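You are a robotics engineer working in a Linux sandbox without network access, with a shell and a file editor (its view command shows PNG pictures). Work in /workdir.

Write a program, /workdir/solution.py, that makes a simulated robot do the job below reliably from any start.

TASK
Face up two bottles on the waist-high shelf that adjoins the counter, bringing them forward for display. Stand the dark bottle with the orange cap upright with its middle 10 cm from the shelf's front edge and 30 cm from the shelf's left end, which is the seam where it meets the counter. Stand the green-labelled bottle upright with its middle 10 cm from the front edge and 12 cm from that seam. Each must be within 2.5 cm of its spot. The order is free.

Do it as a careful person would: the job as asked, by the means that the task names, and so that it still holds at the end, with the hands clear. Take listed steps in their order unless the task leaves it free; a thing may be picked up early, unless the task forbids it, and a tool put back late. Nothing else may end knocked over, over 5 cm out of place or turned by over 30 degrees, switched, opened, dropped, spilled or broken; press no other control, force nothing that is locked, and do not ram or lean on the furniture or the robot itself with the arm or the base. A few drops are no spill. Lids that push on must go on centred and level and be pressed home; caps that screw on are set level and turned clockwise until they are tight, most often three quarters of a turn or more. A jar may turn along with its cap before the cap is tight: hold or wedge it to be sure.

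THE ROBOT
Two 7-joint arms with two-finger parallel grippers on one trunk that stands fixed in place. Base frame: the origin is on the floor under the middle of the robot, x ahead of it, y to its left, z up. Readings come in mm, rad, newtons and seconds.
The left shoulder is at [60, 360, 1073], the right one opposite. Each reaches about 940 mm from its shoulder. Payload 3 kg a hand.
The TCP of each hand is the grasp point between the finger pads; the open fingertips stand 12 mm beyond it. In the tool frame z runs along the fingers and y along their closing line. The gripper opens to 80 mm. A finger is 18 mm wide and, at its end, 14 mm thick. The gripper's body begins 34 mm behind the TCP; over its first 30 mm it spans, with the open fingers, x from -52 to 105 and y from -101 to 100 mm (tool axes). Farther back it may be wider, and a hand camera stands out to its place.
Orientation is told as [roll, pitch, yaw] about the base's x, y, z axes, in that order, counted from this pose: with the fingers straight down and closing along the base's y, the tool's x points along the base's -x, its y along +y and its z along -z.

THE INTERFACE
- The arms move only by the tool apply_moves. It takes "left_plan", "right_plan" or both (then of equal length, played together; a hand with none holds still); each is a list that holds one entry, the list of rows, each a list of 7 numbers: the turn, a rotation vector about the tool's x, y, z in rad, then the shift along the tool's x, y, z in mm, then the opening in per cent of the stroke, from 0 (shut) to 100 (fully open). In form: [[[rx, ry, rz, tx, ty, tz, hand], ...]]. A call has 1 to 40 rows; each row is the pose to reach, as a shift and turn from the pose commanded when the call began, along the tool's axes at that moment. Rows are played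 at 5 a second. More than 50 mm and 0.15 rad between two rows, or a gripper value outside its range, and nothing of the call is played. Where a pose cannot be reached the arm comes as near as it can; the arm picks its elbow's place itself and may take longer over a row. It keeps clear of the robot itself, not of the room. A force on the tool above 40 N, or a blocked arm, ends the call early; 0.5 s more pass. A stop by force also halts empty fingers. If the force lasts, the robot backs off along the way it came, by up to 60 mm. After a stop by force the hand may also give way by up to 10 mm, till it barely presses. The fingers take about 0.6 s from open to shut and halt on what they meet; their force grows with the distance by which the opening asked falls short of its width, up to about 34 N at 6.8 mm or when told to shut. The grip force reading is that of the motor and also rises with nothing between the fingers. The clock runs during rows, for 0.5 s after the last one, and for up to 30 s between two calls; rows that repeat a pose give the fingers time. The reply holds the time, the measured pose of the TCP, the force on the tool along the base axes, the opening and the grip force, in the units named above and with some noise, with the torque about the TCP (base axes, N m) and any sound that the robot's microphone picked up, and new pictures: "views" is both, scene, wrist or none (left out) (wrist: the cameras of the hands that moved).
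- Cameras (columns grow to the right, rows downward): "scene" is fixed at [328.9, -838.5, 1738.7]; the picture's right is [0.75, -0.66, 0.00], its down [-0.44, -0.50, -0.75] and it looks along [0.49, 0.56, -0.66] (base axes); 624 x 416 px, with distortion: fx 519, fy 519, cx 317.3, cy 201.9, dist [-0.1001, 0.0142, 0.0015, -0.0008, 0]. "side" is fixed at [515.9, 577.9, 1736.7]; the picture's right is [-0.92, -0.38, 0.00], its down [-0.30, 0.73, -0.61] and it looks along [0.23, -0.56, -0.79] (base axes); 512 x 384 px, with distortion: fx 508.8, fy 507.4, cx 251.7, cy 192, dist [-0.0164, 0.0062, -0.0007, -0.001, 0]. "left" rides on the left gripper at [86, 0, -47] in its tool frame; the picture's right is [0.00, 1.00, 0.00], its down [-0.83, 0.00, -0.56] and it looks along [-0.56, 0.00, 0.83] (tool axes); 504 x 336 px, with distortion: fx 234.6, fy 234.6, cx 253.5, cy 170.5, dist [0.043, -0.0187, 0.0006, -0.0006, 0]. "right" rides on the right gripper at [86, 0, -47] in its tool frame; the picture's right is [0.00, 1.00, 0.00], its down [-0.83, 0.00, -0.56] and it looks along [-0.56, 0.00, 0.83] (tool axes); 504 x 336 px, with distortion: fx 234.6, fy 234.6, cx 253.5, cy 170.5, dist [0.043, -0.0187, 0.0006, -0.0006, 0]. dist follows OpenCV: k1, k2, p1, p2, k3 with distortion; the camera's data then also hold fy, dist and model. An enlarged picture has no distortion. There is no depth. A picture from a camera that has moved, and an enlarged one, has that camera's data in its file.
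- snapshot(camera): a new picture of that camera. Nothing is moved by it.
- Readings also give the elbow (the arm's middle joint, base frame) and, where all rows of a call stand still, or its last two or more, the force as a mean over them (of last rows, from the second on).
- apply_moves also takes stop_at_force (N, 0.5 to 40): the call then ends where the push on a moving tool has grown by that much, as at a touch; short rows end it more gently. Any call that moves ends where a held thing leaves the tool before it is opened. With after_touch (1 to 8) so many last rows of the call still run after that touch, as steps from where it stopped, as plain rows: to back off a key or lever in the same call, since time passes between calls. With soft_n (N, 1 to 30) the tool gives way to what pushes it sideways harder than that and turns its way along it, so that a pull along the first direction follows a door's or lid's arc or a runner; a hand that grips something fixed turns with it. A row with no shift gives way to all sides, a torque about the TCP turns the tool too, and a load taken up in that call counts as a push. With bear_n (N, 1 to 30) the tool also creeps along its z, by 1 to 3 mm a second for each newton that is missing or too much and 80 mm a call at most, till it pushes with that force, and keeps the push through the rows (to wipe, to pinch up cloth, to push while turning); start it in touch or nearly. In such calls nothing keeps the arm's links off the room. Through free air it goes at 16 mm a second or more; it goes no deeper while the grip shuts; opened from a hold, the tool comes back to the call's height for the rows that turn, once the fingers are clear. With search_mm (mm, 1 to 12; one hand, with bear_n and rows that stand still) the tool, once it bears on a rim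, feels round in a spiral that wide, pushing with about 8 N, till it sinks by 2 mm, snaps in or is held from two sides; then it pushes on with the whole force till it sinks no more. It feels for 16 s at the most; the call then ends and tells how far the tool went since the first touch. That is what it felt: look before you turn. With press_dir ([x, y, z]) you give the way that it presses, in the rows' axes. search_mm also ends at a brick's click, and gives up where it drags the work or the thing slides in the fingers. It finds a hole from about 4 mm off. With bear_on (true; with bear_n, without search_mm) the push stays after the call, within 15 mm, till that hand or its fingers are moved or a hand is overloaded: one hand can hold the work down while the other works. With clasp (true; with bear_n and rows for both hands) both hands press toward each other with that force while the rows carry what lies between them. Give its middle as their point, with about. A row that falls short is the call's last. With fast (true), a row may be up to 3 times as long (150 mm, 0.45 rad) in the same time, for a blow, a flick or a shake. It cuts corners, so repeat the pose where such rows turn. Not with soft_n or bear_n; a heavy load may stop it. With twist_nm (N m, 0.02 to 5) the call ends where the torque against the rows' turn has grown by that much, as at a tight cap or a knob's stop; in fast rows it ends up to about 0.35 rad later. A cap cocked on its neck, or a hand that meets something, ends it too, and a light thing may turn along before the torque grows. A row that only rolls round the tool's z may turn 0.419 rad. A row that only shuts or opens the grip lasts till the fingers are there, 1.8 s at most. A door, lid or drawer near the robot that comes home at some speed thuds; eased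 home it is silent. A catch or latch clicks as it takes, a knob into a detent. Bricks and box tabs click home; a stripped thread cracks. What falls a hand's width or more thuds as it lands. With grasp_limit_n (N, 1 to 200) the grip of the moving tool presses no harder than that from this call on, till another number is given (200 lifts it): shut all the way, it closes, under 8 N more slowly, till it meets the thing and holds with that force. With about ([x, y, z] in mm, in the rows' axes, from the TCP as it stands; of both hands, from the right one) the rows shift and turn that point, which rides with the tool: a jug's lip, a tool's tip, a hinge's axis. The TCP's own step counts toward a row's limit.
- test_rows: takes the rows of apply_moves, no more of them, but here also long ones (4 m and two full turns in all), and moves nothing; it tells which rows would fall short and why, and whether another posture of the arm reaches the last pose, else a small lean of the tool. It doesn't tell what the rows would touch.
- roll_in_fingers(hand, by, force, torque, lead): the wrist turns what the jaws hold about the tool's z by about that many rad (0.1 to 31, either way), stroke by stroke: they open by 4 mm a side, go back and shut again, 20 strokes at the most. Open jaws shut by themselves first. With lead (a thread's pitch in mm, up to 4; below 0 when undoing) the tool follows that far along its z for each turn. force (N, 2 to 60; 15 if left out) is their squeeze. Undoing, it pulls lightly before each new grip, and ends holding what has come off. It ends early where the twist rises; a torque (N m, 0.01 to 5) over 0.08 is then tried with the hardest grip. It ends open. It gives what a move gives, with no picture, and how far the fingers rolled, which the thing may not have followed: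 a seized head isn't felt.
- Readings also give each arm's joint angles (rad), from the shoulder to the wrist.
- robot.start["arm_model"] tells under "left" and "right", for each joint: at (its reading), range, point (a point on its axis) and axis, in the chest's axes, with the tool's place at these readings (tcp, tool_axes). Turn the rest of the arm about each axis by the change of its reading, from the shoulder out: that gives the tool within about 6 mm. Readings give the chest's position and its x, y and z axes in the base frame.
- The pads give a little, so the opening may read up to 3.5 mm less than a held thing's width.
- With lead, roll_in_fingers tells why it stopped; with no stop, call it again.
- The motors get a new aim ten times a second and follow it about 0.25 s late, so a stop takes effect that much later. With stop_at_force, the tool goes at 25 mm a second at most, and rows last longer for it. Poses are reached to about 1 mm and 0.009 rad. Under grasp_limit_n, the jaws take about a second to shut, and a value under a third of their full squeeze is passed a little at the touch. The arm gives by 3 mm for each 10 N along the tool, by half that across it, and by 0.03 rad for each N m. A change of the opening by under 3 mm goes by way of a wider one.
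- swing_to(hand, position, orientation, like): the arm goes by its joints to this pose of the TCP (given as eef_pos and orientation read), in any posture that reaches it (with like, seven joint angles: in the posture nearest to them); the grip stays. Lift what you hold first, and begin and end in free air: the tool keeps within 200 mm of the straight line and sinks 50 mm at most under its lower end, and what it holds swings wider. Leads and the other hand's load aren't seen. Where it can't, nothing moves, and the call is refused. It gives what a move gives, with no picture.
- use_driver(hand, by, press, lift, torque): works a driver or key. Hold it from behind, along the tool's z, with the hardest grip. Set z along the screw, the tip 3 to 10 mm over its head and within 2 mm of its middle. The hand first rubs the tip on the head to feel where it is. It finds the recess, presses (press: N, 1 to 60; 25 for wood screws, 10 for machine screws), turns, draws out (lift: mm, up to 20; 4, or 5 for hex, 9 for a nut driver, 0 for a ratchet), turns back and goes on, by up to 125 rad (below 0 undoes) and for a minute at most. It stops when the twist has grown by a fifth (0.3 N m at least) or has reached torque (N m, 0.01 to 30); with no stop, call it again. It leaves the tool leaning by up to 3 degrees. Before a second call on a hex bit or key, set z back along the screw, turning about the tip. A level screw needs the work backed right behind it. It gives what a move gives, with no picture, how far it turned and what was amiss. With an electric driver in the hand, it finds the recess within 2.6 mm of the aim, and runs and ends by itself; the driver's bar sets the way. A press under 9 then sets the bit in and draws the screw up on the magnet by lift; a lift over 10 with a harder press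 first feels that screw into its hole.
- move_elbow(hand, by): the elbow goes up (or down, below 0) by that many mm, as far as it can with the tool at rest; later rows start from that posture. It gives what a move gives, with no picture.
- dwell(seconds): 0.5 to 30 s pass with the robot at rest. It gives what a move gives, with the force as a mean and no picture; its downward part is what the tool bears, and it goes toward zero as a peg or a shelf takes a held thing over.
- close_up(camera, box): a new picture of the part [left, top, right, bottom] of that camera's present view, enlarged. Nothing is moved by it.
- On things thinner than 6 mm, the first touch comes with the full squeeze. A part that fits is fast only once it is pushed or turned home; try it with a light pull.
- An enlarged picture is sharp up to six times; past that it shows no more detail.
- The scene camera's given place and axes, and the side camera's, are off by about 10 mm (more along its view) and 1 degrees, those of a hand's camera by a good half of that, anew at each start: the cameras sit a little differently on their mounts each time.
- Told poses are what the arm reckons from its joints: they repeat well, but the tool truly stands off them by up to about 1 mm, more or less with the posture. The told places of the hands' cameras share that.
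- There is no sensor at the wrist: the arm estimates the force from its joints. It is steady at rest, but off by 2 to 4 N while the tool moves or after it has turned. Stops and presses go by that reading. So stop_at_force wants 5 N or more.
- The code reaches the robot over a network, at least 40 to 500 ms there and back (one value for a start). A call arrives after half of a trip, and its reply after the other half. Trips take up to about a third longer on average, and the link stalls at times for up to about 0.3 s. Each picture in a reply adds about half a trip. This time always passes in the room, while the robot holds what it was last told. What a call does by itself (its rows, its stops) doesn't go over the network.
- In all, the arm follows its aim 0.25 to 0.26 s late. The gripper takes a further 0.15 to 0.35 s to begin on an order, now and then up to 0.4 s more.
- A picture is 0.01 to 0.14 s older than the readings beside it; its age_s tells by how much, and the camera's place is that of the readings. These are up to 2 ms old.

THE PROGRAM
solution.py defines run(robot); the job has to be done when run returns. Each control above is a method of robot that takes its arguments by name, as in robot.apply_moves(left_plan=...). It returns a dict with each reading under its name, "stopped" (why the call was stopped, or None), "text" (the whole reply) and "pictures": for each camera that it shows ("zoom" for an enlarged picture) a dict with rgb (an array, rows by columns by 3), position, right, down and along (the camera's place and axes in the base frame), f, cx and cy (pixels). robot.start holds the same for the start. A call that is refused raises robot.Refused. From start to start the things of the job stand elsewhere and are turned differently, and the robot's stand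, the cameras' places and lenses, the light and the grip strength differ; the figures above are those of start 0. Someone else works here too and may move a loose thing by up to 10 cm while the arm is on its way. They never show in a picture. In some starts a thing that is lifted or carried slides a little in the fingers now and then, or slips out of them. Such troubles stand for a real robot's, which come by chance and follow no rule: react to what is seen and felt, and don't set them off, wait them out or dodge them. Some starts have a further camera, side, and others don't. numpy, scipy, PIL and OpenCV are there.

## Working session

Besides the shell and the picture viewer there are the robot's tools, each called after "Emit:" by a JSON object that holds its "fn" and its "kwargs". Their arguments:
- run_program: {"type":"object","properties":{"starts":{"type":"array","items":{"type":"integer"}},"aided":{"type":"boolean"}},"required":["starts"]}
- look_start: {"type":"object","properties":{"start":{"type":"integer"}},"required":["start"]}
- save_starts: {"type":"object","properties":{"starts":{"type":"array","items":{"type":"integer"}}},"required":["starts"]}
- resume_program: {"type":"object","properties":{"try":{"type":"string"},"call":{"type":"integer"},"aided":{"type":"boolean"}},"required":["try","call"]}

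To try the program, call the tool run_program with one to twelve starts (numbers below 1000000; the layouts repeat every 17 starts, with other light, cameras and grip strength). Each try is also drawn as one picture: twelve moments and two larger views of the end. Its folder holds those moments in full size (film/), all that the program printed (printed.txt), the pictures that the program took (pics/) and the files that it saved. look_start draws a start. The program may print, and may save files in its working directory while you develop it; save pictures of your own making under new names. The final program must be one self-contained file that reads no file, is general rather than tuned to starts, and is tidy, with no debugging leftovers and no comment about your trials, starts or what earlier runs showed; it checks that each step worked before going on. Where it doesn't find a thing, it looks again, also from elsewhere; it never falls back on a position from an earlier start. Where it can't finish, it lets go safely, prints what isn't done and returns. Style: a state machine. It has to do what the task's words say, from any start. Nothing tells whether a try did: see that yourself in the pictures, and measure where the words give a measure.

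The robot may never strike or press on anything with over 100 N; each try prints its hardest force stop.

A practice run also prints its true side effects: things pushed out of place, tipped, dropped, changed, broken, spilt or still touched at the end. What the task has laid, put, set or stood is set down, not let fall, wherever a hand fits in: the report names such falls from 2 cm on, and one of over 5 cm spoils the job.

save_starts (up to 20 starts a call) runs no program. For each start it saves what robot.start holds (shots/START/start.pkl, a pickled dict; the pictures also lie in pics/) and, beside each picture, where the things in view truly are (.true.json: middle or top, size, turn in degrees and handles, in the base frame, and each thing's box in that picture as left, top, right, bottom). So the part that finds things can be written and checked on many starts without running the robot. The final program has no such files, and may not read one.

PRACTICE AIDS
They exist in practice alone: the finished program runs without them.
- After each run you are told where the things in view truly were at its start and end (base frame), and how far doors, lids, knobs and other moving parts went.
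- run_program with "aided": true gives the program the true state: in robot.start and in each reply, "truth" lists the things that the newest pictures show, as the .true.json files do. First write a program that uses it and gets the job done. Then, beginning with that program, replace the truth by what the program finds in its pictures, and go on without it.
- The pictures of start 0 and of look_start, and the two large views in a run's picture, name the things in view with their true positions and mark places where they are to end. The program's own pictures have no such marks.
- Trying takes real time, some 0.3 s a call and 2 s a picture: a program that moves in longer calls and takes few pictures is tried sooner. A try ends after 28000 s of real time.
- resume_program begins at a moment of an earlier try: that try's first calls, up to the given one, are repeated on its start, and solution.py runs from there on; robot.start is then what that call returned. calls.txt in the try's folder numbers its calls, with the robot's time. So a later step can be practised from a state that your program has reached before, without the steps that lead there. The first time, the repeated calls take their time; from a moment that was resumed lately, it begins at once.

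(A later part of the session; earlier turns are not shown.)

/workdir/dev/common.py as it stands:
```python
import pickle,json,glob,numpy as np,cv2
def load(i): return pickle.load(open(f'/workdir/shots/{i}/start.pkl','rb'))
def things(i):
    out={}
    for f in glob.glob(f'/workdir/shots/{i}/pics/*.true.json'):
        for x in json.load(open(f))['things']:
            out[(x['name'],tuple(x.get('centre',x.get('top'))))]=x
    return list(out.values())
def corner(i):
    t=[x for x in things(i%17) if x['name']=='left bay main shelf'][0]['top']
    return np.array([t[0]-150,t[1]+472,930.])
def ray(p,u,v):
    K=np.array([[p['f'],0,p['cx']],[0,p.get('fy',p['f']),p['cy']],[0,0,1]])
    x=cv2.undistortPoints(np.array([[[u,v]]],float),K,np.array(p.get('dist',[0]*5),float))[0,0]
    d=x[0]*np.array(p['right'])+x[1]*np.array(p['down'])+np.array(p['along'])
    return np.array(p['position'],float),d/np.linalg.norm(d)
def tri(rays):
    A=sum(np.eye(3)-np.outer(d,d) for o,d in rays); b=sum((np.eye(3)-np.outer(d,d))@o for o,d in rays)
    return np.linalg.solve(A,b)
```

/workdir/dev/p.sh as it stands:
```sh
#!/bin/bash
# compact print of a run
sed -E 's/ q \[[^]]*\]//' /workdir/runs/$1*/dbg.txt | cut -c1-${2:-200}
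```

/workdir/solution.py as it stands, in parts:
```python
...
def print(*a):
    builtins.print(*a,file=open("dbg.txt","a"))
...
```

Emit:
{"fn": "run_program", "kwargs": {"starts": [2,3,4,6,7,8,9,10], "aided": true}}

```text
start 2: the program ran to its end; ended at 58 s after 27 calls; force stops 0; side effects: none; picture: runs/005_start2/film.png
truly, at the start (base frame, mm): lutein bottle middle [913.0, -99.0, 979.0], turned 116.0 degrees; left bay main shelf top [810.0, -332.0, 930.0], turned -90.0 degrees; spirulina bottle middle [924.0, 85.0, 974.0], turned -75.0 degrees; bottle cap middle [600.0, 260.0, 1008.0], turned -110.0 degrees; bottle cap middle [495.0, 220.0, 1016.0], turned -90.0 degrees; vitamin bottle middle [600.0, 260.0, 971.0], turned -110.0 degrees; bottle cap middle [510.0, 370.0, 1036.0], turned -80.0 degrees; calcium bottle middle [495.0, 220.0, 976.0], turned -90.0 degrees; collagen bottle middle [510.0, 370.0, 987.0], turned -80.0 degrees; price card middle [690.0, -178.0, 930.0], turned -86.0 degrees; bottle cap middle [918.0, 220.0, 1032.0], turned -77.0 degrees; bottle cap middle [590.0, 510.0, 1032.0], turned -50.0 degrees; bottle cap middle [918.0, 280.0, 1032.0], turned -84.0 degrees; price card middle [692.0, 410.0, 930.0], turned -92.0 degrees; bottle cap middle [485.0, 480.0, 1017.0], turned -70.0 degrees; price card middle [697.0, -368.0, 930.0], turned -89.0 degrees
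truly, at the end (base frame, mm): lutein bottle middle [760.0, -160.0, 979.0], turned 116.0 degrees; left bay main shelf top [810.0, -332.0, 930.0], turned -90.0 degrees; spirulina bottle middle [760.0, 20.0, 974.0], turned -75.0 degrees; bottle cap middle [495.0, 220.0, 1016.0], turned -90.0 degrees; bottle cap middle [600.0, 260.0, 1008.0], turned -110.0 degrees; calcium bottle middle [495.0, 220.0, 976.0], turned -90.0 degrees; bottle cap middle [510.0, 370.0, 1036.0], turned -80.0 degrees; vitamin bottle middle [600.0, 260.0, 971.0], turned -110.0 degrees; collagen bottle middle [510.0, 370.0, 987.0], turned -80.0 degrees; price card middle [697.0, -368.0, 930.0], turned -89.0 degrees; bottle cap middle [760.0, -160.0, 1024.0], turned 116.0 degrees; price card middle [690.0, -178.0, 930.0], turned -86.0 degrees; bottle cap middle [485.0, 480.0, 1017.0], turned -70.0 degrees; bottle cap middle [760.0, 20.0, 1013.0], turned -75.0 degrees; price card middle [696.0, 21.0, 930.0], turned -88.0 degrees; fish oil bottle middle [485.0, 480.0, 975.0], turned -70.0 degrees

start 3: the program ran to its end; ended at 50 s after 26 calls; force stops 0; side effects: none; picture: runs/005_start3/film.png
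truly, at the start (base frame, mm): lutein bottle middle [923.0, 70.0, 979.0], turned 1.0 degrees; left bay main shelf top [810.0, -182.0, 930.0], turned -90.0 degrees; spirulina bottle middle [924.0, 235.0, 974.0], turned -75.0 degrees; bottle cap middle [495.0, 370.0, 1016.0], turned -90.0 degrees; calcium bottle middle [495.0, 370.0, 976.0], turned -90.0 degrees; bottle cap middle [600.0, 410.0, 1008.0], turned -110.0 degrees; vitamin bottle middle [600.0, 410.0, 971.0], turned -110.0 degrees; bottle cap middle [510.0, 520.0, 1036.0], turned -80.0 degrees; price card middle [697.0, -218.0, 930.0], turned -89.0 degrees; collagen bottle middle [510.0, 520.0, 987.0], turned -80.0 degrees; price card middle [690.0, -28.0, 930.0], turned -86.0 degrees; price card middle [696.0, 171.0, 930.0], turned -88.0 degrees; fish oil bottle middle [485.0, 630.0, 975.0], turned -70.0 degrees; price card middle [692.0, 560.0, 930.0], turned -92.0 degrees; price card middle [696.0, -458.0, 930.0], turned -92.0 degrees; bottle cap middle [822.0, -422.0, 1032.0], turned -95.0 degrees
truly, at the end (base frame, mm): lutein bottle middle [760.0, -10.0, 979.0], turned 1.0 degrees; left bay main shelf top [810.0, -182.0, 930.0], turned -90.0 degrees; spirulina bottle middle [761.0, 170.0, 974.0], turned -75.0 degrees; bottle cap middle [495.0, 370.0, 1016.0], turned -90.0 degrees; calcium bottle middle [495.0, 370.0, 976.0], turned -90.0 degrees; bottle cap middle [600.0, 410.0, 1008.0], turned -110.0 degrees; bottle cap middle [761.0, 170.0, 1013.0], turned -75.0 degrees; price card middle [697.0, -218.0, 930.0], turned -89.0 degrees; price card middle [696.0, 171.0, 930.0], turned -88.0 degrees; vitamin bottle middle [600.0, 410.0, 971.0], turned -110.0 degrees; price card middle [690.0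, -28.0, 930.0], turned -86.0 degrees; bottle cap middle [760.0, -10.0, 1024.0], turned 1.0 degrees; collagen bottle middle [510.0, 520.0, 987.0], turned -80.0 degrees; price card middle [696.0, -458.0, 930.0], turned -92.0 degrees; bottle cap middle [822.0, -422.0, 1032.0], turned -95.0 degrees; iron bottle middle [822.0, -422.0, 985.0], turned -95.0 degrees

start 4: the program ran to its end; ended at 49 s after 26 calls; force stops 0; side effects: none; picture: runs/005_start4/film.png
truly, at the start (base frame, mm): lutein bottle middle [922.0, 86.0, 979.0], turned -90.0 degrees; left bay main shelf top [810.0, -182.0, 930.0], turned -90.0 degrees; spirulina bottle middle [924.0, 235.0, 974.0], turned -75.0 degrees; bottle cap middle [495.0, 370.0, 1016.0], turned -90.0 degrees; bottle cap middle [600.0, 410.0, 1008.0], turned -110.0 degrees; calcium bottle middle [495.0, 370.0, 976.0], turned -90.0 degrees; vitamin bottle middle [600.0, 410.0, 971.0], turned -110.0 degrees; bottle cap middle [510.0, 520.0, 1036.0], turned -80.0 degrees; price card middle [696.0, 171.0, 930.0], turned -88.0 degrees; collagen bottle middle [510.0, 520.0, 987.0], turned -80.0 degrees; price card middle [697.0, -218.0, 930.0], turned -88.0 degrees; price card middle [691.0, -28.0, 930.0], turned -86.0 degrees; bottle cap middle [918.0, 370.0, 1032.0], turned -77.0 degrees; bottle cap middle [485.0, 630.0, 1017.0], turned -70.0 degrees; bottle cap middle [924.0, 235.0, 1013.0], turned -75.0 degrees; price card middle [692.0, 560.0, 930.0], turned -92.0 degrees
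truly, at the end (base frame, mm): lutein bottle middle [761.0, -9.0, 979.0], turned -89.0 degrees; left bay main shelf top [810.0, -182.0, 930.0], turned -90.0 degrees; spirulina bottle middle [760.0, 170.0, 974.0], turned -75.0 degrees; bottle cap middle [495.0, 370.0, 1016.0], turned -90.0 degrees; calcium bottle middle [495.0, 370.0, 976.0], turned -90.0 degrees; bottle cap middle [600.0, 410.0, 1008.0], turned -110.0 degrees; bottle cap middle [760.0, 170.0, 1013.0], turned -75.0 degrees; price card middle [697.0, -218.0, 930.0], turned -88.0 degrees; price card middle [696.0, 171.0, 930.0], turned -88.0 degrees; vitamin bottle middle [600.0, 410.0, 971.0], turned -110.0 degrees; price card middle [691.0, -28.0, 930.0], turned -86.0 degrees; bottle cap middle [761.0, -9.0, 1024.0], turned -89.0 degrees; price card middle [696.0, -458.0, 930.0], turned -92.0 degrees; bottle cap middle [823.0, -422.0, 1032.0], turned -95.0 degrees; iron bottle middle [823.0, -422.0, 985.0], turned -95.0 degrees; bottle cap middle [875.0, -429.0, 1032.0], turned -60.0 degrees

start 6: the program ran to its end; ended at 54 s after 27 calls; force stops 0; side effects: none; picture: runs/005_start6/film.png
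truly, at the start (base frame, mm): lutein bottle middle [924.0, -26.0, 979.0], turned 6.0 degrees; left bay main shelf top [810.0, -282.0, 930.0], turned -90.0 degrees; spirulina bottle middle [924.0, 135.0, 974.0], turned -75.0 degrees; bottle cap middle [495.0, 270.0, 1016.0], turned -90.0 degrees; bottle cap middle [600.0, 310.0, 1008.0], turned -110.0 degrees; calcium bottle middle [495.0, 270.0, 976.0], turned -90.0 degrees; bottle cap middle [510.0, 420.0, 1036.0], turned -80.0 degrees; vitamin bottle middle [600.0, 310.0, 971.0], turned -110.0 degrees; price card middle [690.0, -128.0, 930.0], turned -86.0 degrees; price card middle [697.0, -318.0, 930.0], turned -89.0 degrees; collagen bottle middle [510.0, 420.0, 987.0], turned -80.0 degrees; price card middle [696.0, 71.0, 930.0], turned -88.0 degrees; bottle cap middle [485.0, 530.0, 1017.0], turned -70.0 degrees; bottle cap middle [590.0, 560.0, 1032.0], turned -50.0 degrees; fish oil bottle middle [485.0, 530.0, 975.0], turned -70.0 degrees; price card middle [692.0, 460.0, 930.0], turned -92.0 degrees
truly, at the end (base frame, mm): lutein bottle middle [760.0, -110.0, 979.0], turned 6.0 degrees; left bay main shelf top [810.0, -282.0, 930.0], turned -90.0 degrees; spirulina bottle middle [760.0, 70.0, 974.0], turned -75.0 degrees; bottle cap middle [495.0, 270.0, 1016.0], turned -90.0 degrees; bottle cap middle [600.0, 310.0, 1008.0], turned -110.0 degrees; calcium bottle middle [495.0, 270.0, 976.0], turned -90.0 degrees; vitamin bottle middle [600.0, 310.0, 971.0], turned -110.0 degrees; bottle cap middle [510.0, 420.0, 1036.0], turned -80.0 degrees; collagen bottle middle [510.0, 420.0, 987.0], turned -80.0 degrees; price card middle [697.0, -318.0, 930.0], turned -89.0 degrees; bottle cap middle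 [760.0, 70.0, 1013.0], turned -75.0 degrees; price card middle [696.0, 71.0, 930.0], turned -88.0 degrees; price card middle [690.0, -128.0, 930.0], turned -86.0 degrees; bottle cap middle [760.0, -110.0, 1024.0], turned 6.0 degrees; bottle cap middle [485.0, 530.0, 1017.0], turned -70.0 degrees; fish oil bottle middle [485.0, 530.0, 975.0], turned -70.0 degrees

start 7: the program ran to its end; ended at 53 s after 26 calls; force stops 0; side effects: none; picture: runs/005_start7/film.png
truly, at the start (base frame, mm): lutein bottle middle [909.0, 46.0, 979.0], turned 108.0 degrees; left bay main shelf top [810.0, -232.0, 930.0], turned -90.0 degrees; spirulina bottle middle [924.0, 185.0, 974.0], turned -75.0 degrees; bottle cap middle [495.0, 320.0, 1016.0], turned -90.0 degrees; bottle cap middle [600.0, 360.0, 1008.0], turned -110.0 degrees; calcium bottle middle [495.0, 320.0, 976.0], turned -90.0 degrees; vitamin bottle middle [600.0, 360.0, 971.0], turned -110.0 degrees; bottle cap middle [510.0, 470.0, 1036.0], turned -80.0 degrees; price card middle [697.0, -268.0, 930.0], turned -88.0 degrees; price card middle [691.0, -78.0, 930.0], turned -86.0 degrees; collagen bottle middle [510.0, 470.0, 987.0], turned -80.0 degrees; price card middle [696.0, 121.0, 930.0], turned -88.0 degrees; price card middle [692.0, 510.0, 930.0], turned -92.0 degrees; bottle cap middle [590.0, 610.0, 1032.0], turned -50.0 degrees; fish oil bottle middle [485.0, 580.0, 975.0], turned -70.0 degrees; bottle cap middle [823.0, -472.0, 1032.0], turned -95.0 degrees
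truly, at the end (base frame, mm): lutein bottle middle [761.0, -59.0, 979.0], turned 108.0 degrees; left bay main shelf top [810.0, -232.0, 930.0], turned -90.0 degrees; spirulina bottle middle [760.0, 120.0, 974.0], turned -75.0 degrees; bottle cap middle [495.0, 320.0, 1016.0], turned -90.0 degrees; calcium bottle middle [495.0, 320.0, 976.0], turned -90.0 degrees; bottle cap middle [600.0, 360.0, 1008.0], turned -110.0 degrees; vitamin bottle middle [600.0, 360.0, 971.0], turned -110.0 degrees; price card middle [697.0, -268.0, 930.0], turned -88.0 degrees; bottle cap middle [760.0, 120.0, 1013.0], turned -75.0 degrees; bottle cap middle [510.0, 470.0, 1036.0], turned -80.0 degrees; price card middle [696.0, 121.0, 930.0], turned -88.0 degrees; price card middle [691.0, -78.0, 930.0], turned -86.0 degrees; bottle cap middle [761.0, -59.0, 1024.0], turned 108.0 degrees; collagen bottle middle [510.0, 470.0, 987.0], turned -80.0 degrees; price card middle [696.0, -508.0, 930.0], turned -92.0 degrees; bottle cap middle [823.0, -472.0, 1032.0], turned -95.0 degrees

start 8: the program ran to its end; ended at 53 s after 27 calls; force stops 0; side effects: none; picture: runs/005_start8/film.png
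truly, at the start (base frame, mm): lutein bottle middle [910.0, -51.0, 979.0], turned -110.0 degrees; left bay main shelf top [810.0, -232.0, 930.0], turned -90.0 degrees; spirulina bottle middle [924.0, 185.0, 974.0], turned -75.0 degrees; bottle cap middle [495.0, 320.0, 1016.0], turned -90.0 degrees; bottle cap middle [600.0, 360.0, 1008.0], turned -110.0 degrees; calcium bottle middle [495.0, 320.0, 976.0], turned -90.0 degrees; vitamin bottle middle [600.0, 360.0, 971.0], turned -110.0 degrees; bottle cap middle [510.0, 470.0, 1036.0], turned -80.0 degrees; collagen bottle middle [510.0, 470.0, 987.0], turned -80.0 degrees; price card middle [697.0, -268.0, 930.0], turned -89.0 degrees; price card middle [696.0, 121.0, 930.0], turned -88.0 degrees; price card middle [690.0, -78.0, 930.0], turned -86.0 degrees; bottle cap middle [485.0, 580.0, 1017.0], turned -70.0 degrees; price card middle [692.0, 510.0, 930.0], turned -92.0 degrees; bottle cap middle [590.0, 610.0, 1032.0], turned -50.0 degrees; fish oil bottle middle [485.0, 580.0, 975.0], turned -70.0 degrees
truly, at the end (base frame, mm): lutein bottle middle [760.0, -58.0, 979.0], turned -110.0 degrees; left bay main shelf top [810.0, -232.0, 930.0], turned -90.0 degrees; spirulina bottle middle [760.0, 119.0, 974.0], turned -75.0 degrees; bottle cap middle [495.0, 320.0, 1016.0], turned -90.0 degrees; calcium bottle middle [495.0, 320.0, 976.0], turned -90.0 degrees; bottle cap middle [600.0, 360.0, 1008.0], turned -110.0 degrees; vitamin bottle middle [600.0, 360.0, 971.0], turned -110.0 degrees; price card middle [697.0, -268.0, 930.0], turned -89.0 degrees; bottle cap middle [760.0, 119.0, 1013.0], turned -75.0 degrees; bottle cap middle [510.0, 470.0, 1036.0], turned -80.0 degrees; price card middle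 [696.0, 121.0, 930.0], turned -88.0 degrees; collagen bottle middle [510.0, 470.0, 987.0], turned -80.0 degrees; price card middle [696.0, -508.0, 930.0], turned -92.0 degrees; price card middle [690.0, -78.0, 930.0], turned -86.0 degrees; bottle cap middle [760.0, -58.0, 1024.0], turned -110.0 degrees; bottle cap middle [822.0, -472.0, 1032.0], turned -95.0 degrees

start 9: the program ran to its end; ended at 50 s after 26 calls; force stops 1, the hardest at 40 N; side effects: none; picture: runs/005_start9/film.png
truly, at the start (base frame, mm): lutein bottle middle [912.0, 7.0, 979.0], turned -129.0 degrees; left bay main shelf top [810.0, -282.0, 930.0], turned -90.0 degrees; spirulina bottle middle [924.0, 135.0, 974.0], turned -75.0 degrees; bottle cap middle [495.0, 270.0, 1016.0], turned -90.0 degrees; bottle cap middle [600.0, 310.0, 1008.0], turned -110.0 degrees; calcium bottle middle [495.0, 270.0, 976.0], turned -90.0 degrees; bottle cap middle [510.0, 420.0, 1036.0], turned -80.0 degrees; vitamin bottle middle [600.0, 310.0, 971.0], turned -110.0 degrees; collagen bottle middle [510.0, 420.0, 987.0], turned -80.0 degrees; price card middle [690.0, -128.0, 930.0], turned -86.0 degrees; price card middle [697.0, -318.0, 930.0], turned -89.0 degrees; price card middle [696.0, 71.0, 930.0], turned -88.0 degrees; fish oil bottle middle [485.0, 530.0, 975.0], turned -70.0 degrees; bottle cap middle [590.0, 560.0, 1032.0], turned -50.0 degrees; price card middle [692.0, 460.0, 930.0], turned -92.0 degrees; iron bottle middle [590.0, 560.0, 985.0], turned -50.0 degrees
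truly, at the end (base frame, mm): lutein bottle middle [760.0, -100.0, 979.0], turned -142.0 degrees; left bay main shelf top [810.0, -282.0, 930.0], turned -90.0 degrees; spirulina bottle middle [753.0, 70.0, 974.0], turned -73.0 degrees; bottle cap middle [495.0, 270.0, 1016.0], turned -90.0 degrees; bottle cap middle [600.0, 310.0, 1008.0], turned -110.0 degrees; calcium bottle middle [495.0, 270.0, 976.0], turned -90.0 degrees; vitamin bottle middle [600.0, 310.0, 971.0], turned -110.0 degrees; bottle cap middle [510.0, 420.0, 1036.0], turned -80.0 degrees; collagen bottle middle [510.0, 420.0, 987.0], turned -80.0 degrees; price card middle [690.0, -128.0, 930.0], turned -86.0 degrees; bottle cap middle [760.0, -100.0, 1024.0], turned -142.0 degrees; bottle cap middle [753.0, 70.0, 1013.0], turned -73.0 degrees; price card middle [697.0, -318.0, 930.0], turned -89.0 degrees; price card middle [696.0, 71.0, 930.0], turned -88.0 degrees; price card middle [692.0, 460.0, 930.0], turned -92.0 degrees; bottle cap middle [590.0, 560.0, 1032.0], turned -50.0 degrees

start 10: the program ran to its end; ended at 50 s after 27 calls; force stops 0; side effects: none; picture: runs/005_start10/film.png
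truly, at the start (base frame, mm): lutein bottle middle [922.0, -37.0, 979.0], turned 85.0 degrees; left bay main shelf top [810.0, -282.0, 930.0], turned -90.0 degrees; spirulina bottle middle [924.0, 135.0, 974.0], turned -75.0 degrees; bottle cap middle [495.0, 270.0, 1016.0], turned -90.0 degrees; calcium bottle middle [495.0, 270.0, 976.0], turned -90.0 degrees; bottle cap middle [600.0, 310.0, 1008.0], turned -110.0 degrees; price card middle [697.0, -318.0, 930.0], turned -88.0 degrees; bottle cap middle [510.0, 420.0, 1036.0], turned -80.0 degrees; vitamin bottle middle [600.0, 310.0, 971.0], turned -110.0 degrees; price card middle [691.0, -128.0, 930.0], turned -86.0 degrees; collagen bottle middle [510.0, 420.0, 987.0], turned -80.0 degrees; price card middle [696.0, 71.0, 930.0], turned -88.0 degrees; bottle cap middle [823.0, -522.0, 1032.0], turned -95.0 degrees; price card middle [696.0, -558.0, 930.0], turned -92.0 degrees; bottle cap middle [485.0, 530.0, 1017.0], turned -70.0 degrees; iron bottle middle [823.0, -522.0, 985.0], turned -95.0 degrees
truly, at the end (base frame, mm): lutein bottle middle [760.0, -110.0, 979.0], turned 85.0 degrees; left bay main shelf top [810.0, -282.0, 930.0], turned -90.0 degrees; spirulina bottle middle [760.0, 70.0, 974.0], turned -75.0 degrees; bottle cap middle [495.0, 270.0, 1016.0], turned -90.0 degrees; bottle cap middle [600.0, 310.0, 1008.0], turned -110.0 degrees; calcium bottle middle [495.0, 270.0, 976.0], turned -90.0 degrees; vitamin bottle middle [600.0, 310.0, 971.0], turned -110.0 degrees; bottle cap middle [510.0, 420.0, 1036.0], turned -80.0 degrees; collagen bottle middle [510.0, 420.0, 987.0], turned -80.0 degrees; price card middle [697.0, -318.0, 930.0], turned -88.0 degrees; bottle cap middle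 [760.0, 70.0, 1013.0], turned -75.0 degrees; price card middle [696.0, 71.0, 930.0], turned -88.0 degrees; price card middle [691.0, -128.0, 930.0], turned -86.0 degrees; bottle cap middle [760.0, -110.0, 1024.0], turned 85.0 degrees; bottle cap middle [485.0, 530.0, 1017.0], turned -70.0 degrees; fish oil bottle middle [485.0, 530.0, 975.0], turned -70.0 degrees
```

```bash
cd /workdir; grep -E "MOVED|LOST" runs/005*/dbg.txt; sed -n 1,14p runs/005_start9/dbg.txt | cut -c1-300;  dev/p.sh 005_start9 150 | sed -n '15,45p' | grep -v truth
```

```text
rpark right [ 520 -220 1150] -> [520.4, -219.7, 1149.6] [-0.002, -0.258, -0.002] q [0.202, -0.386, 0.106, 2.34, -0.049, 0.939, 0.332] F [-0.3, 0.1, -1.6] w 80.0 None 1.2
survey0 left [ 520  200 1150] -> [519.5, 199.9, 1150.1] [-0.003, -0.26, 0.002] q [0.143, -0.374, 0.197, 2.323, -0.012, 0.939, 0.344] F [-1.6, 1.3, 2.7] w 80.0 None 2.5
edge left [ 640.  100. 1130.] -> [639.5, 100.3, 1130.2] [-0.005, -0.485, 0.002] q [0.12, 0.028, 0.333, 2.03, -0.344, 0.67, 0.677] F [0.6, 3.5, 2.5] w 80.0 None 5.2
survey left [ 560.   80. 1130.] -> [560.0, 80.1, 1129.8] [-0.002, -0.386, -0.002] q [0.171, -0.131, 0.368, 2.164, -0.211, 0.777, 0.67] F [1.1, 2.4, 2.1] w 80.0 None 7.2
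      truth lutein bottle ([912.0, 7.0, 979.0], 0, -129.0, [930.0, 1027.0])
plan left -2 38 710.8942384103449
look120 left [ 792.   11. 1062.] -> [792.4, 11.2, 1062.6] [-0.005, -0.902, -0.024] q [0.337, 0.581, 0.127, 1.511, -1.145, 0.401, 1.325] F [0.3, 2.4, 4.0] w 80.0 None 9.7
      truth lutein bottle ([912.0, 7.0, 979.0], 0, -129.0, [930.0, 1027.0])
look55 left [ 857.    9. 1040.] -> [857.7, 10.0, 1040.9] [-0.005, -0.902, -0.028] q [0.305, 0.824, 0.162, 1.192, -1.037, 0.438, 1.143] F [1.8, 1.7, 3.1] w 80.0 None 11.6
      truth lutein bottle ([912.0, 7.0, 979.0], 0, -129.0, [930.0, 1027.0])
look3 left [ 909.    7. 1022.] -> [909.3, 7.7, 1023.2] [-0.005, -0.91, -0.029] q [0.309, 1.121, 0.223, 0.752, -0.916, 0.534, 0.915] F [-0.3, 2.8, 2.6] w 80.0 None 13.5
      truth lutein bottle ([912.0, 7.0, 979.0], 0, -129.0, [930.0, 1027.0])
close left [ 909.    7. 1022.] -> [909.2, 7.9, 1023.7] [0.0, -0.913, -0.033] q [0.311, 1.117, 0.218, 0.757, -0.92, 0.531, 0.92] F [1.1, 3.5, 5.6] w 40.0 None 15.3
      truth lutein bottle ([911.0, 7.0, 979.0], 0, -129.0, [930.0, 1027.0])
lift left [ 909.    7. 1037.] -> [909.9, 7.5, 1036.7] [-0.002, -0.913, -0.03] F [1.4, 3.4, 2.3] w 40.0 None 16.6
out left [ 852.    9. 1037.] -> [852.3, 9.6, 1036.9] [-0.002, -0.915, -0.032] F [0.8, 2.7, 2.5] w 40.0 None 18.2
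carry left [ 757. -110. 1037.] -> [760.7, -106.2, 1038.0] [0.004, -0.909, -0.037] F [-0.1, 3.0, 1.8] w 40.0 None 21.1
down left [ 757. -110. 1022.] -> [760.6, -106.3, 1023.6] [0.003, -0.911, -0.035] F [0.8, -0.8, 2.5] w 40.0 None 23.0
open left [ 757. -110. 1022.] -> [760.7, -105.9, 1022.6] [-0.008, -0.906, -0.026] F [1.7, 0.0, -0.8] w 80.0 None 24.3
away left [ 697. -108. 1062.] -> [754.3, -106.0, 1026.0] [-0.007, -0.906, -0.028] F [0.7, -0.2, -0.4] w 80.0 None 25.2
home left [ 520  200 1150] -> [576.8, 201.3, 1113.6] [-0.002, -0.265, 0.003] F [-0.4, -2.6, 0.2] w 80.0 None 28.4
plan left 0 50 697.1480529962328
look120 left [ 804.  135. 1056.] -> [861.1, 136.5, 1020.6] [0.0, -0.695, 0.003] F [-0.6, -1.1, -1.1] w 80.0 None 32.1
look55 left [ 869.  135. 1034.] -> [925.9, 136.4, 999.1] [0.0, -0.7, 0.004] F [-0.7, -1.2, -0.1] w 80.0 None 34.0
look3 left [ 921.  135. 1016.] -> [940.3, 133.3, 1005.1] [-0.007, -0.707, 0.004] F [-5.1, -1.6, -0.3] w 80.0 stopped in row 4 (left hand): the force o
close left [ 921.  135. 1016.] -> [920.7, 136.1, 1014.1] [0.002, -0.698, 0.0] F [-0.6, -1.3, -0.6] w 40.3 None 37.6
lift left [ 921.  135. 1031.] -> [919.8, 136.0, 1029.8] [0.002, -0.698, 0.0] F [1.1, -1.4, -1.5] w 40.3 None 38.9
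out left [ 864.  135. 1031.] -> [862.4, 136.0, 1030.0] [0.002, -0.7, 0.0] F [0.5, -2.8, -1.1] w 40.3 None 40.5
carry left [ 757.   70. 1031.] -> [756.1, 71.3, 1029.2] [0.004, -0.698, 0.0] F [0.0, -1.6, -1.8] w 40.3 None 43.0
down left [ 757.   70. 1016.] -> [755.5, 71.0, 1014.7] [0.002, -0.7, 0.0] F [-2.2, -0.6, -0.6] w 40.3 None 44.9
open left [ 757.   70. 1016.] -> [755.5, 71.2, 1014.9] [0.002, -0.7, 0.0] F [-2.4, -0.9, 0.2] w 80.0 None 46.4
away left [ 697.   70. 1056.] -> [695.8, 71.4, 1054.7] [0.002, -0.7, 0.0] F [-1.2, -0.7, 0.1] w 80.0 None 48.0
```

View /workdir/runs/005_start9/film.png

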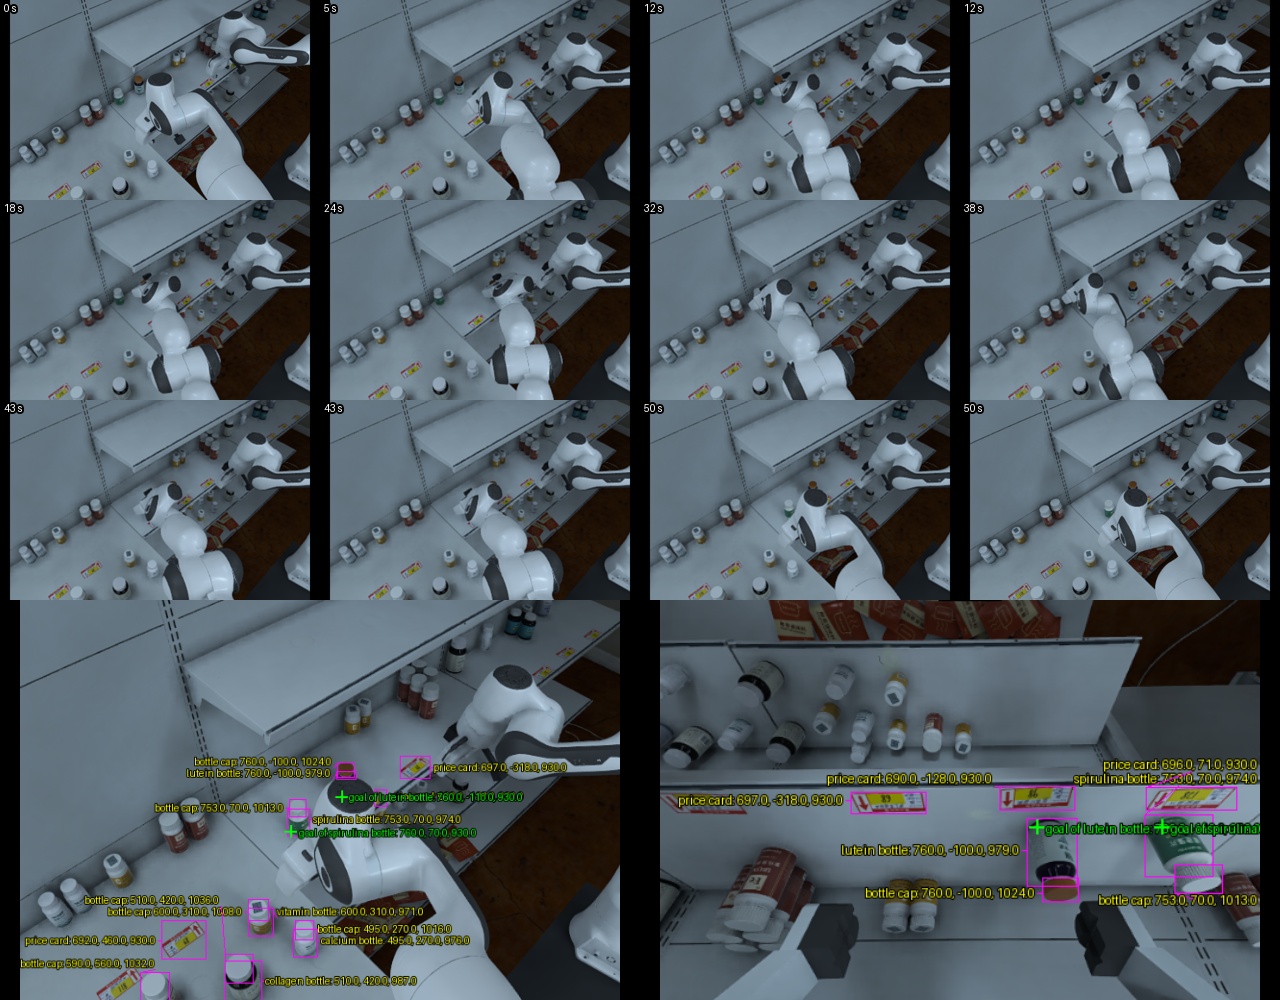

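```bash
cd /workdir; python3 - <<'E'
import pickle
L=pickle.load(open('/workdir/runs/005_start9/log.pkl','rb'))
base=set(L[1][1])
for t,r in L:
    ex=[l for l in r['text'].split('\n') if l.split(':')[0] not in base and 'allow a turn' not in l]
    if ex: print(t,r['stopped'],ex)
E
cd dev; python3 - <<'E'
import pickle,cv2,numpy as np,glob
ims=[]
for d in ['005_start2','005_start6','005_start9']:
    L=pickle.load(open(f'/workdir/runs/{d}/log.pkl','rb'))
    for want in (('edge',0),('close',0),('close',1)):
        r=[r for t,r in L if t==want[0]][want[1]]
        im=list(r['pictures'].values())[0]['rgb'][::-1,::-1,::-1]
        ims.append((255*(im/255.)**0.7).astype(np.uint8))
cv2.imwrite('/workdir/pics/t.png',np.vstack([np.hstack(ims[k:k+3]) for k in range(0,len(ims),3)]))
E
```

```text
close None ['left_mean force: [0.4, 2.71, 4.73]', 'right_mean force: [-0.27, 0.46, -2.18]']
carry None ['left hand out of reach, approached as far as the arm can: row 11 (row 11: the arm would meet the other arm; short by 4.0 mm and 0.0 rad)']
open None ['left_mean force: [1.13, -0.66, 0.39]', 'right_mean force: [-0.69, 0.72, -3.05]']
away None ['left hand out of reach, approached as far as the arm can: row 1 (row 1: the arm would meet the other arm; short by 7.0 mm and 0.0 rad)']
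look3 stopped in row 4 (left hand): the force on the tool passed its limit at 40 N (the readings are from after the stop); the commanded pose is now the measured one ['left hand out of reach, approached as far as the arm can: row 3 (row 3: the arm is stretched; short by 9.0 mm and 0.0 rad)', 'stops so far: 1, the hardest at 40 N', 'stopped in row 4 (left hand): the force on the tool passed its limit at 40 N (the readings are from after the stop); the commanded pose is now the measured one']
close None ['stops so far: 1, the hardest at 40 N']
lift None ['stops so far: 1, the hardest at 40 N']
out None ['stops so far: 1, the hardest at 40 N']
carry None ['stops so far: 1, the hardest at 40 N']
down None ['stops so far: 1, the hardest at 40 N']
open None ['left_mean force: [-2.42, -1.0, 0.3]', 'right_mean force: [0.06, 1.0, -1.13]', 'stops so far: 1, the hardest at 40 N']
away None ['stops so far: 1, the hardest at 40 N']
home None ['stops so far: 1, the hardest at 40 N']
```

View /workdir/pics/t.png

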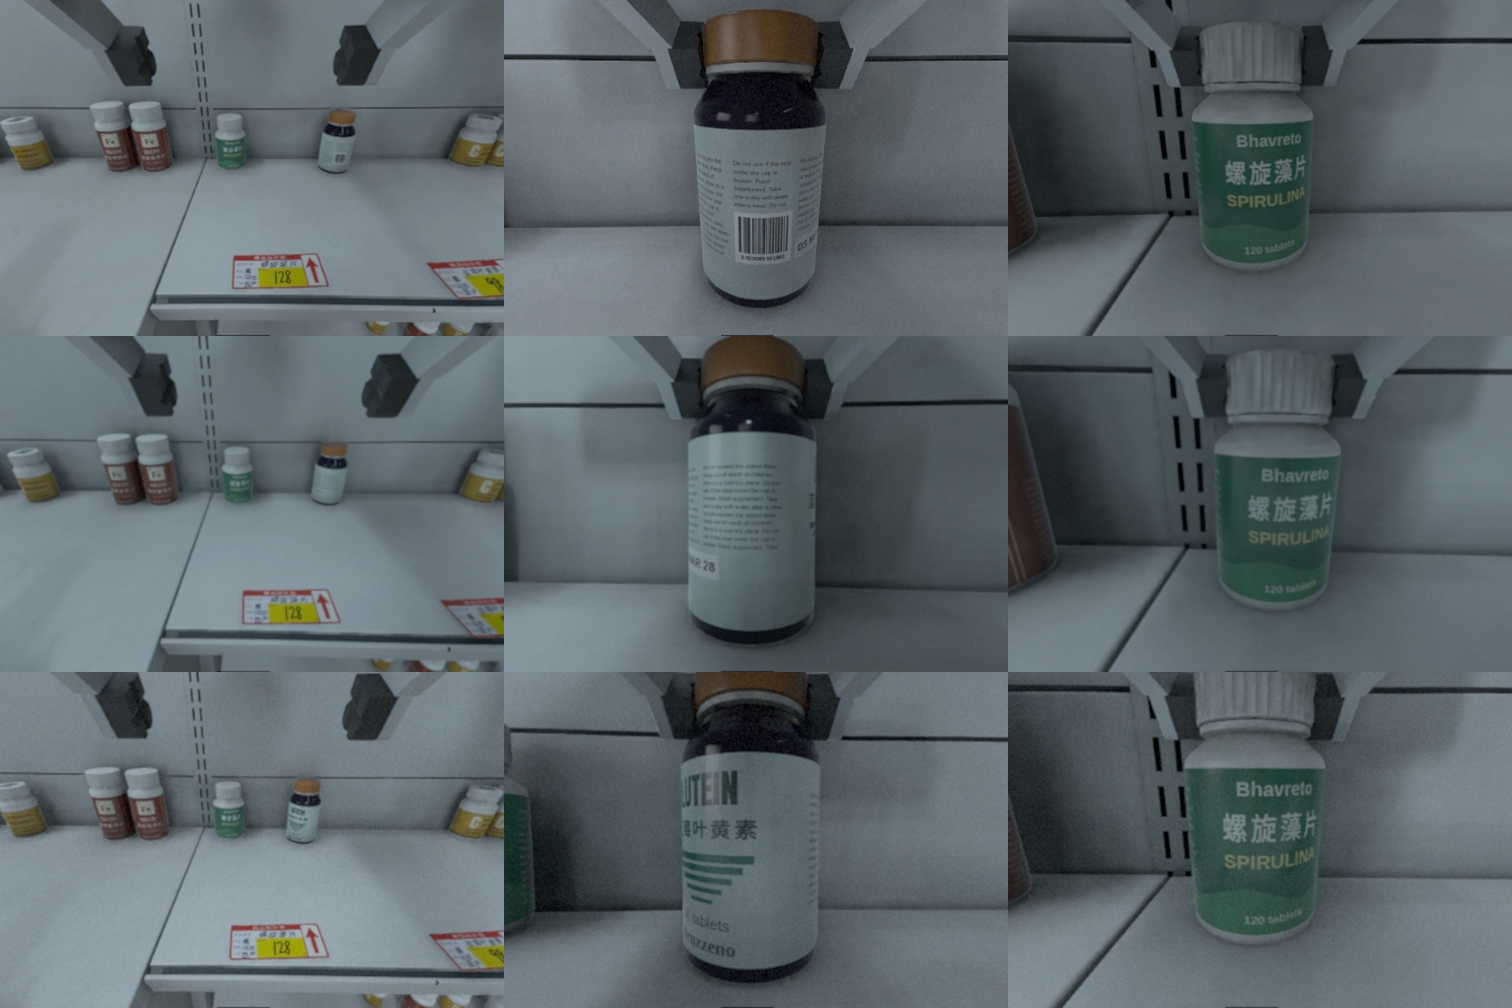

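```bash
cd /workdir/dev; cat >> common.py <<'E'
def logs(pat):
    for f in sorted(glob.glob(f'/workdir/runs/{pat}/log.pkl')):
        yield f.split('/')[-2], int(f.split('/')[-2].split('start')[1]), pickle.load(open(f,'rb'))
def grid(ims,n,path='/workdir/pics/t.png'):
    ims=list(ims)
    while len(ims)%n: ims.append(ims[0]*0)
    cv2.imwrite(path,np.vstack([np.hstack(ims[k:k+n]) for k in range(0,len(ims),n)]))
E
python3 - <<'E'
from common import *
ims=[]
def proj(p,X):
    d=np.array(X)-p['position']; return int(p['cx']+p['f']*(d@p['right'])/(d@p['along'])),int(p['cy']+p['f']*(d@p['down'])/(d@p['along']))
for d,i,L in logs('005*'):
    r=[r for t,r in L if t=='edge'][0]; p=r['pictures']['left']
    rgb=p['rgb'].astype(np.float32); med=np.median(rgb.reshape(-1,3),0); n=rgb/med
    ims.append(cv2.resize(np.clip(n[225:336,70:434,::-1]*150,0,255).astype(np.uint8),None,fx=2,fy=2))
    b=cv2.GaussianBlur(n,(0,0),1); hsv=cv2.cvtColor(b,cv2.COLOR_RGB2HSV)
    c=corner(i); lut=[t for t in things(i) if t['name'][:3]=='lut'][0]['centre']
    out=[]
    for nm,X in(('or',[lut[0],lut[1],1026]),('gr',c+[240,-55,20]),('red',c+[235,80,25]),('yel',c+[250,-485,25]),('card',c+[30,-119,0])):
        u,v=proj(p,X); w=hsv[max(v-12,0):v+13,max(u-12,0):u+13].reshape(-1,3); w=w[w[:,1]>np.percentile(w[:,1],85)]
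        out.append(f'{nm} %3.0f %.2f %.2f'%tuple(np.median(w,0)))
    print(i,med,'noise %.1f'%np.std((rgb-cv2.GaussianBlur(rgb,(0,0),2))[110:150,150:250]),' | '.join(out))
grid(ims,2)
print([(i,c,int(np.median(load(i)['pictures'][c]['rgb']))) for i in range(20) for c in('left',)])
E
```

```text
10 [ 90. 103. 110.] noise 0.9 or  25 0.69 0.87 | gr 154 0.44 0.58 | red   8 0.52 0.62 | yel  38 0.76 0.74 | card  53 0.98 1.50
2 [80. 90. 96.] noise 1.0 or  26 0.70 0.85 | gr 152 0.46 0.55 | red   9 0.51 0.61 | yel  39 0.78 0.68 | card  54 0.97 1.35
3 [ 96. 112. 123.] noise 0.8 or  25 0.68 0.94 | gr 151 0.44 0.53 | red   8 0.53 0.44 | yel  38 0.76 0.64 | card  53 0.99 1.43
4 [ 82. 101. 114.] noise 1.7 or  25 0.68 0.88 | gr 155 0.46 0.53 | red   8 0.48 0.55 | yel  38 0.72 0.76 | card  53 0.97 1.37
6 [76. 89. 97.] noise 0.8 or  25 0.66 0.85 | gr 149 0.44 0.59 | red   8 0.67 0.18 | yel  39 0.74 0.82 | card  54 0.98 1.43
7 [ 86. 100. 111.] noise 1.6 or  25 0.67 0.86 | gr 151 0.44 0.58 | red   8 0.46 0.50 | yel  38 0.70 0.64 | card  54 0.97 1.40
8 [ 88. 102. 112.] noise 1.3 or  25 0.71 0.87 | gr 154 0.47 0.53 | red   7 0.49 0.48 | yel  38 0.77 0.55 | card  53 0.97 1.36
9 [ 87. 100. 107.] noise 1.9 or  24 0.68 0.86 | gr 151 0.43 0.56 | red   8 0.48 0.56 | yel  37 0.72 0.72 | card  53 0.97 1.46
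[(0, 'left', 124), (1, 'left', 94), (2, 'left', 99), (3, 'left', 111), (4, 'left', 93), (5, 'left', 99), (6, 'left', 90), (7, 'left', 100), (8, 'left', 97), (9, 'left', 115), (10, 'left', 107), (11, 'left', 112), (12, 'left', 104), (13, 'left', 82), (14, 'left', 115), (15, 'left', 107), (16, 'left', 105), (17, 'left', 94), (18, 'left', 106), (19, 'left', 96)]
```

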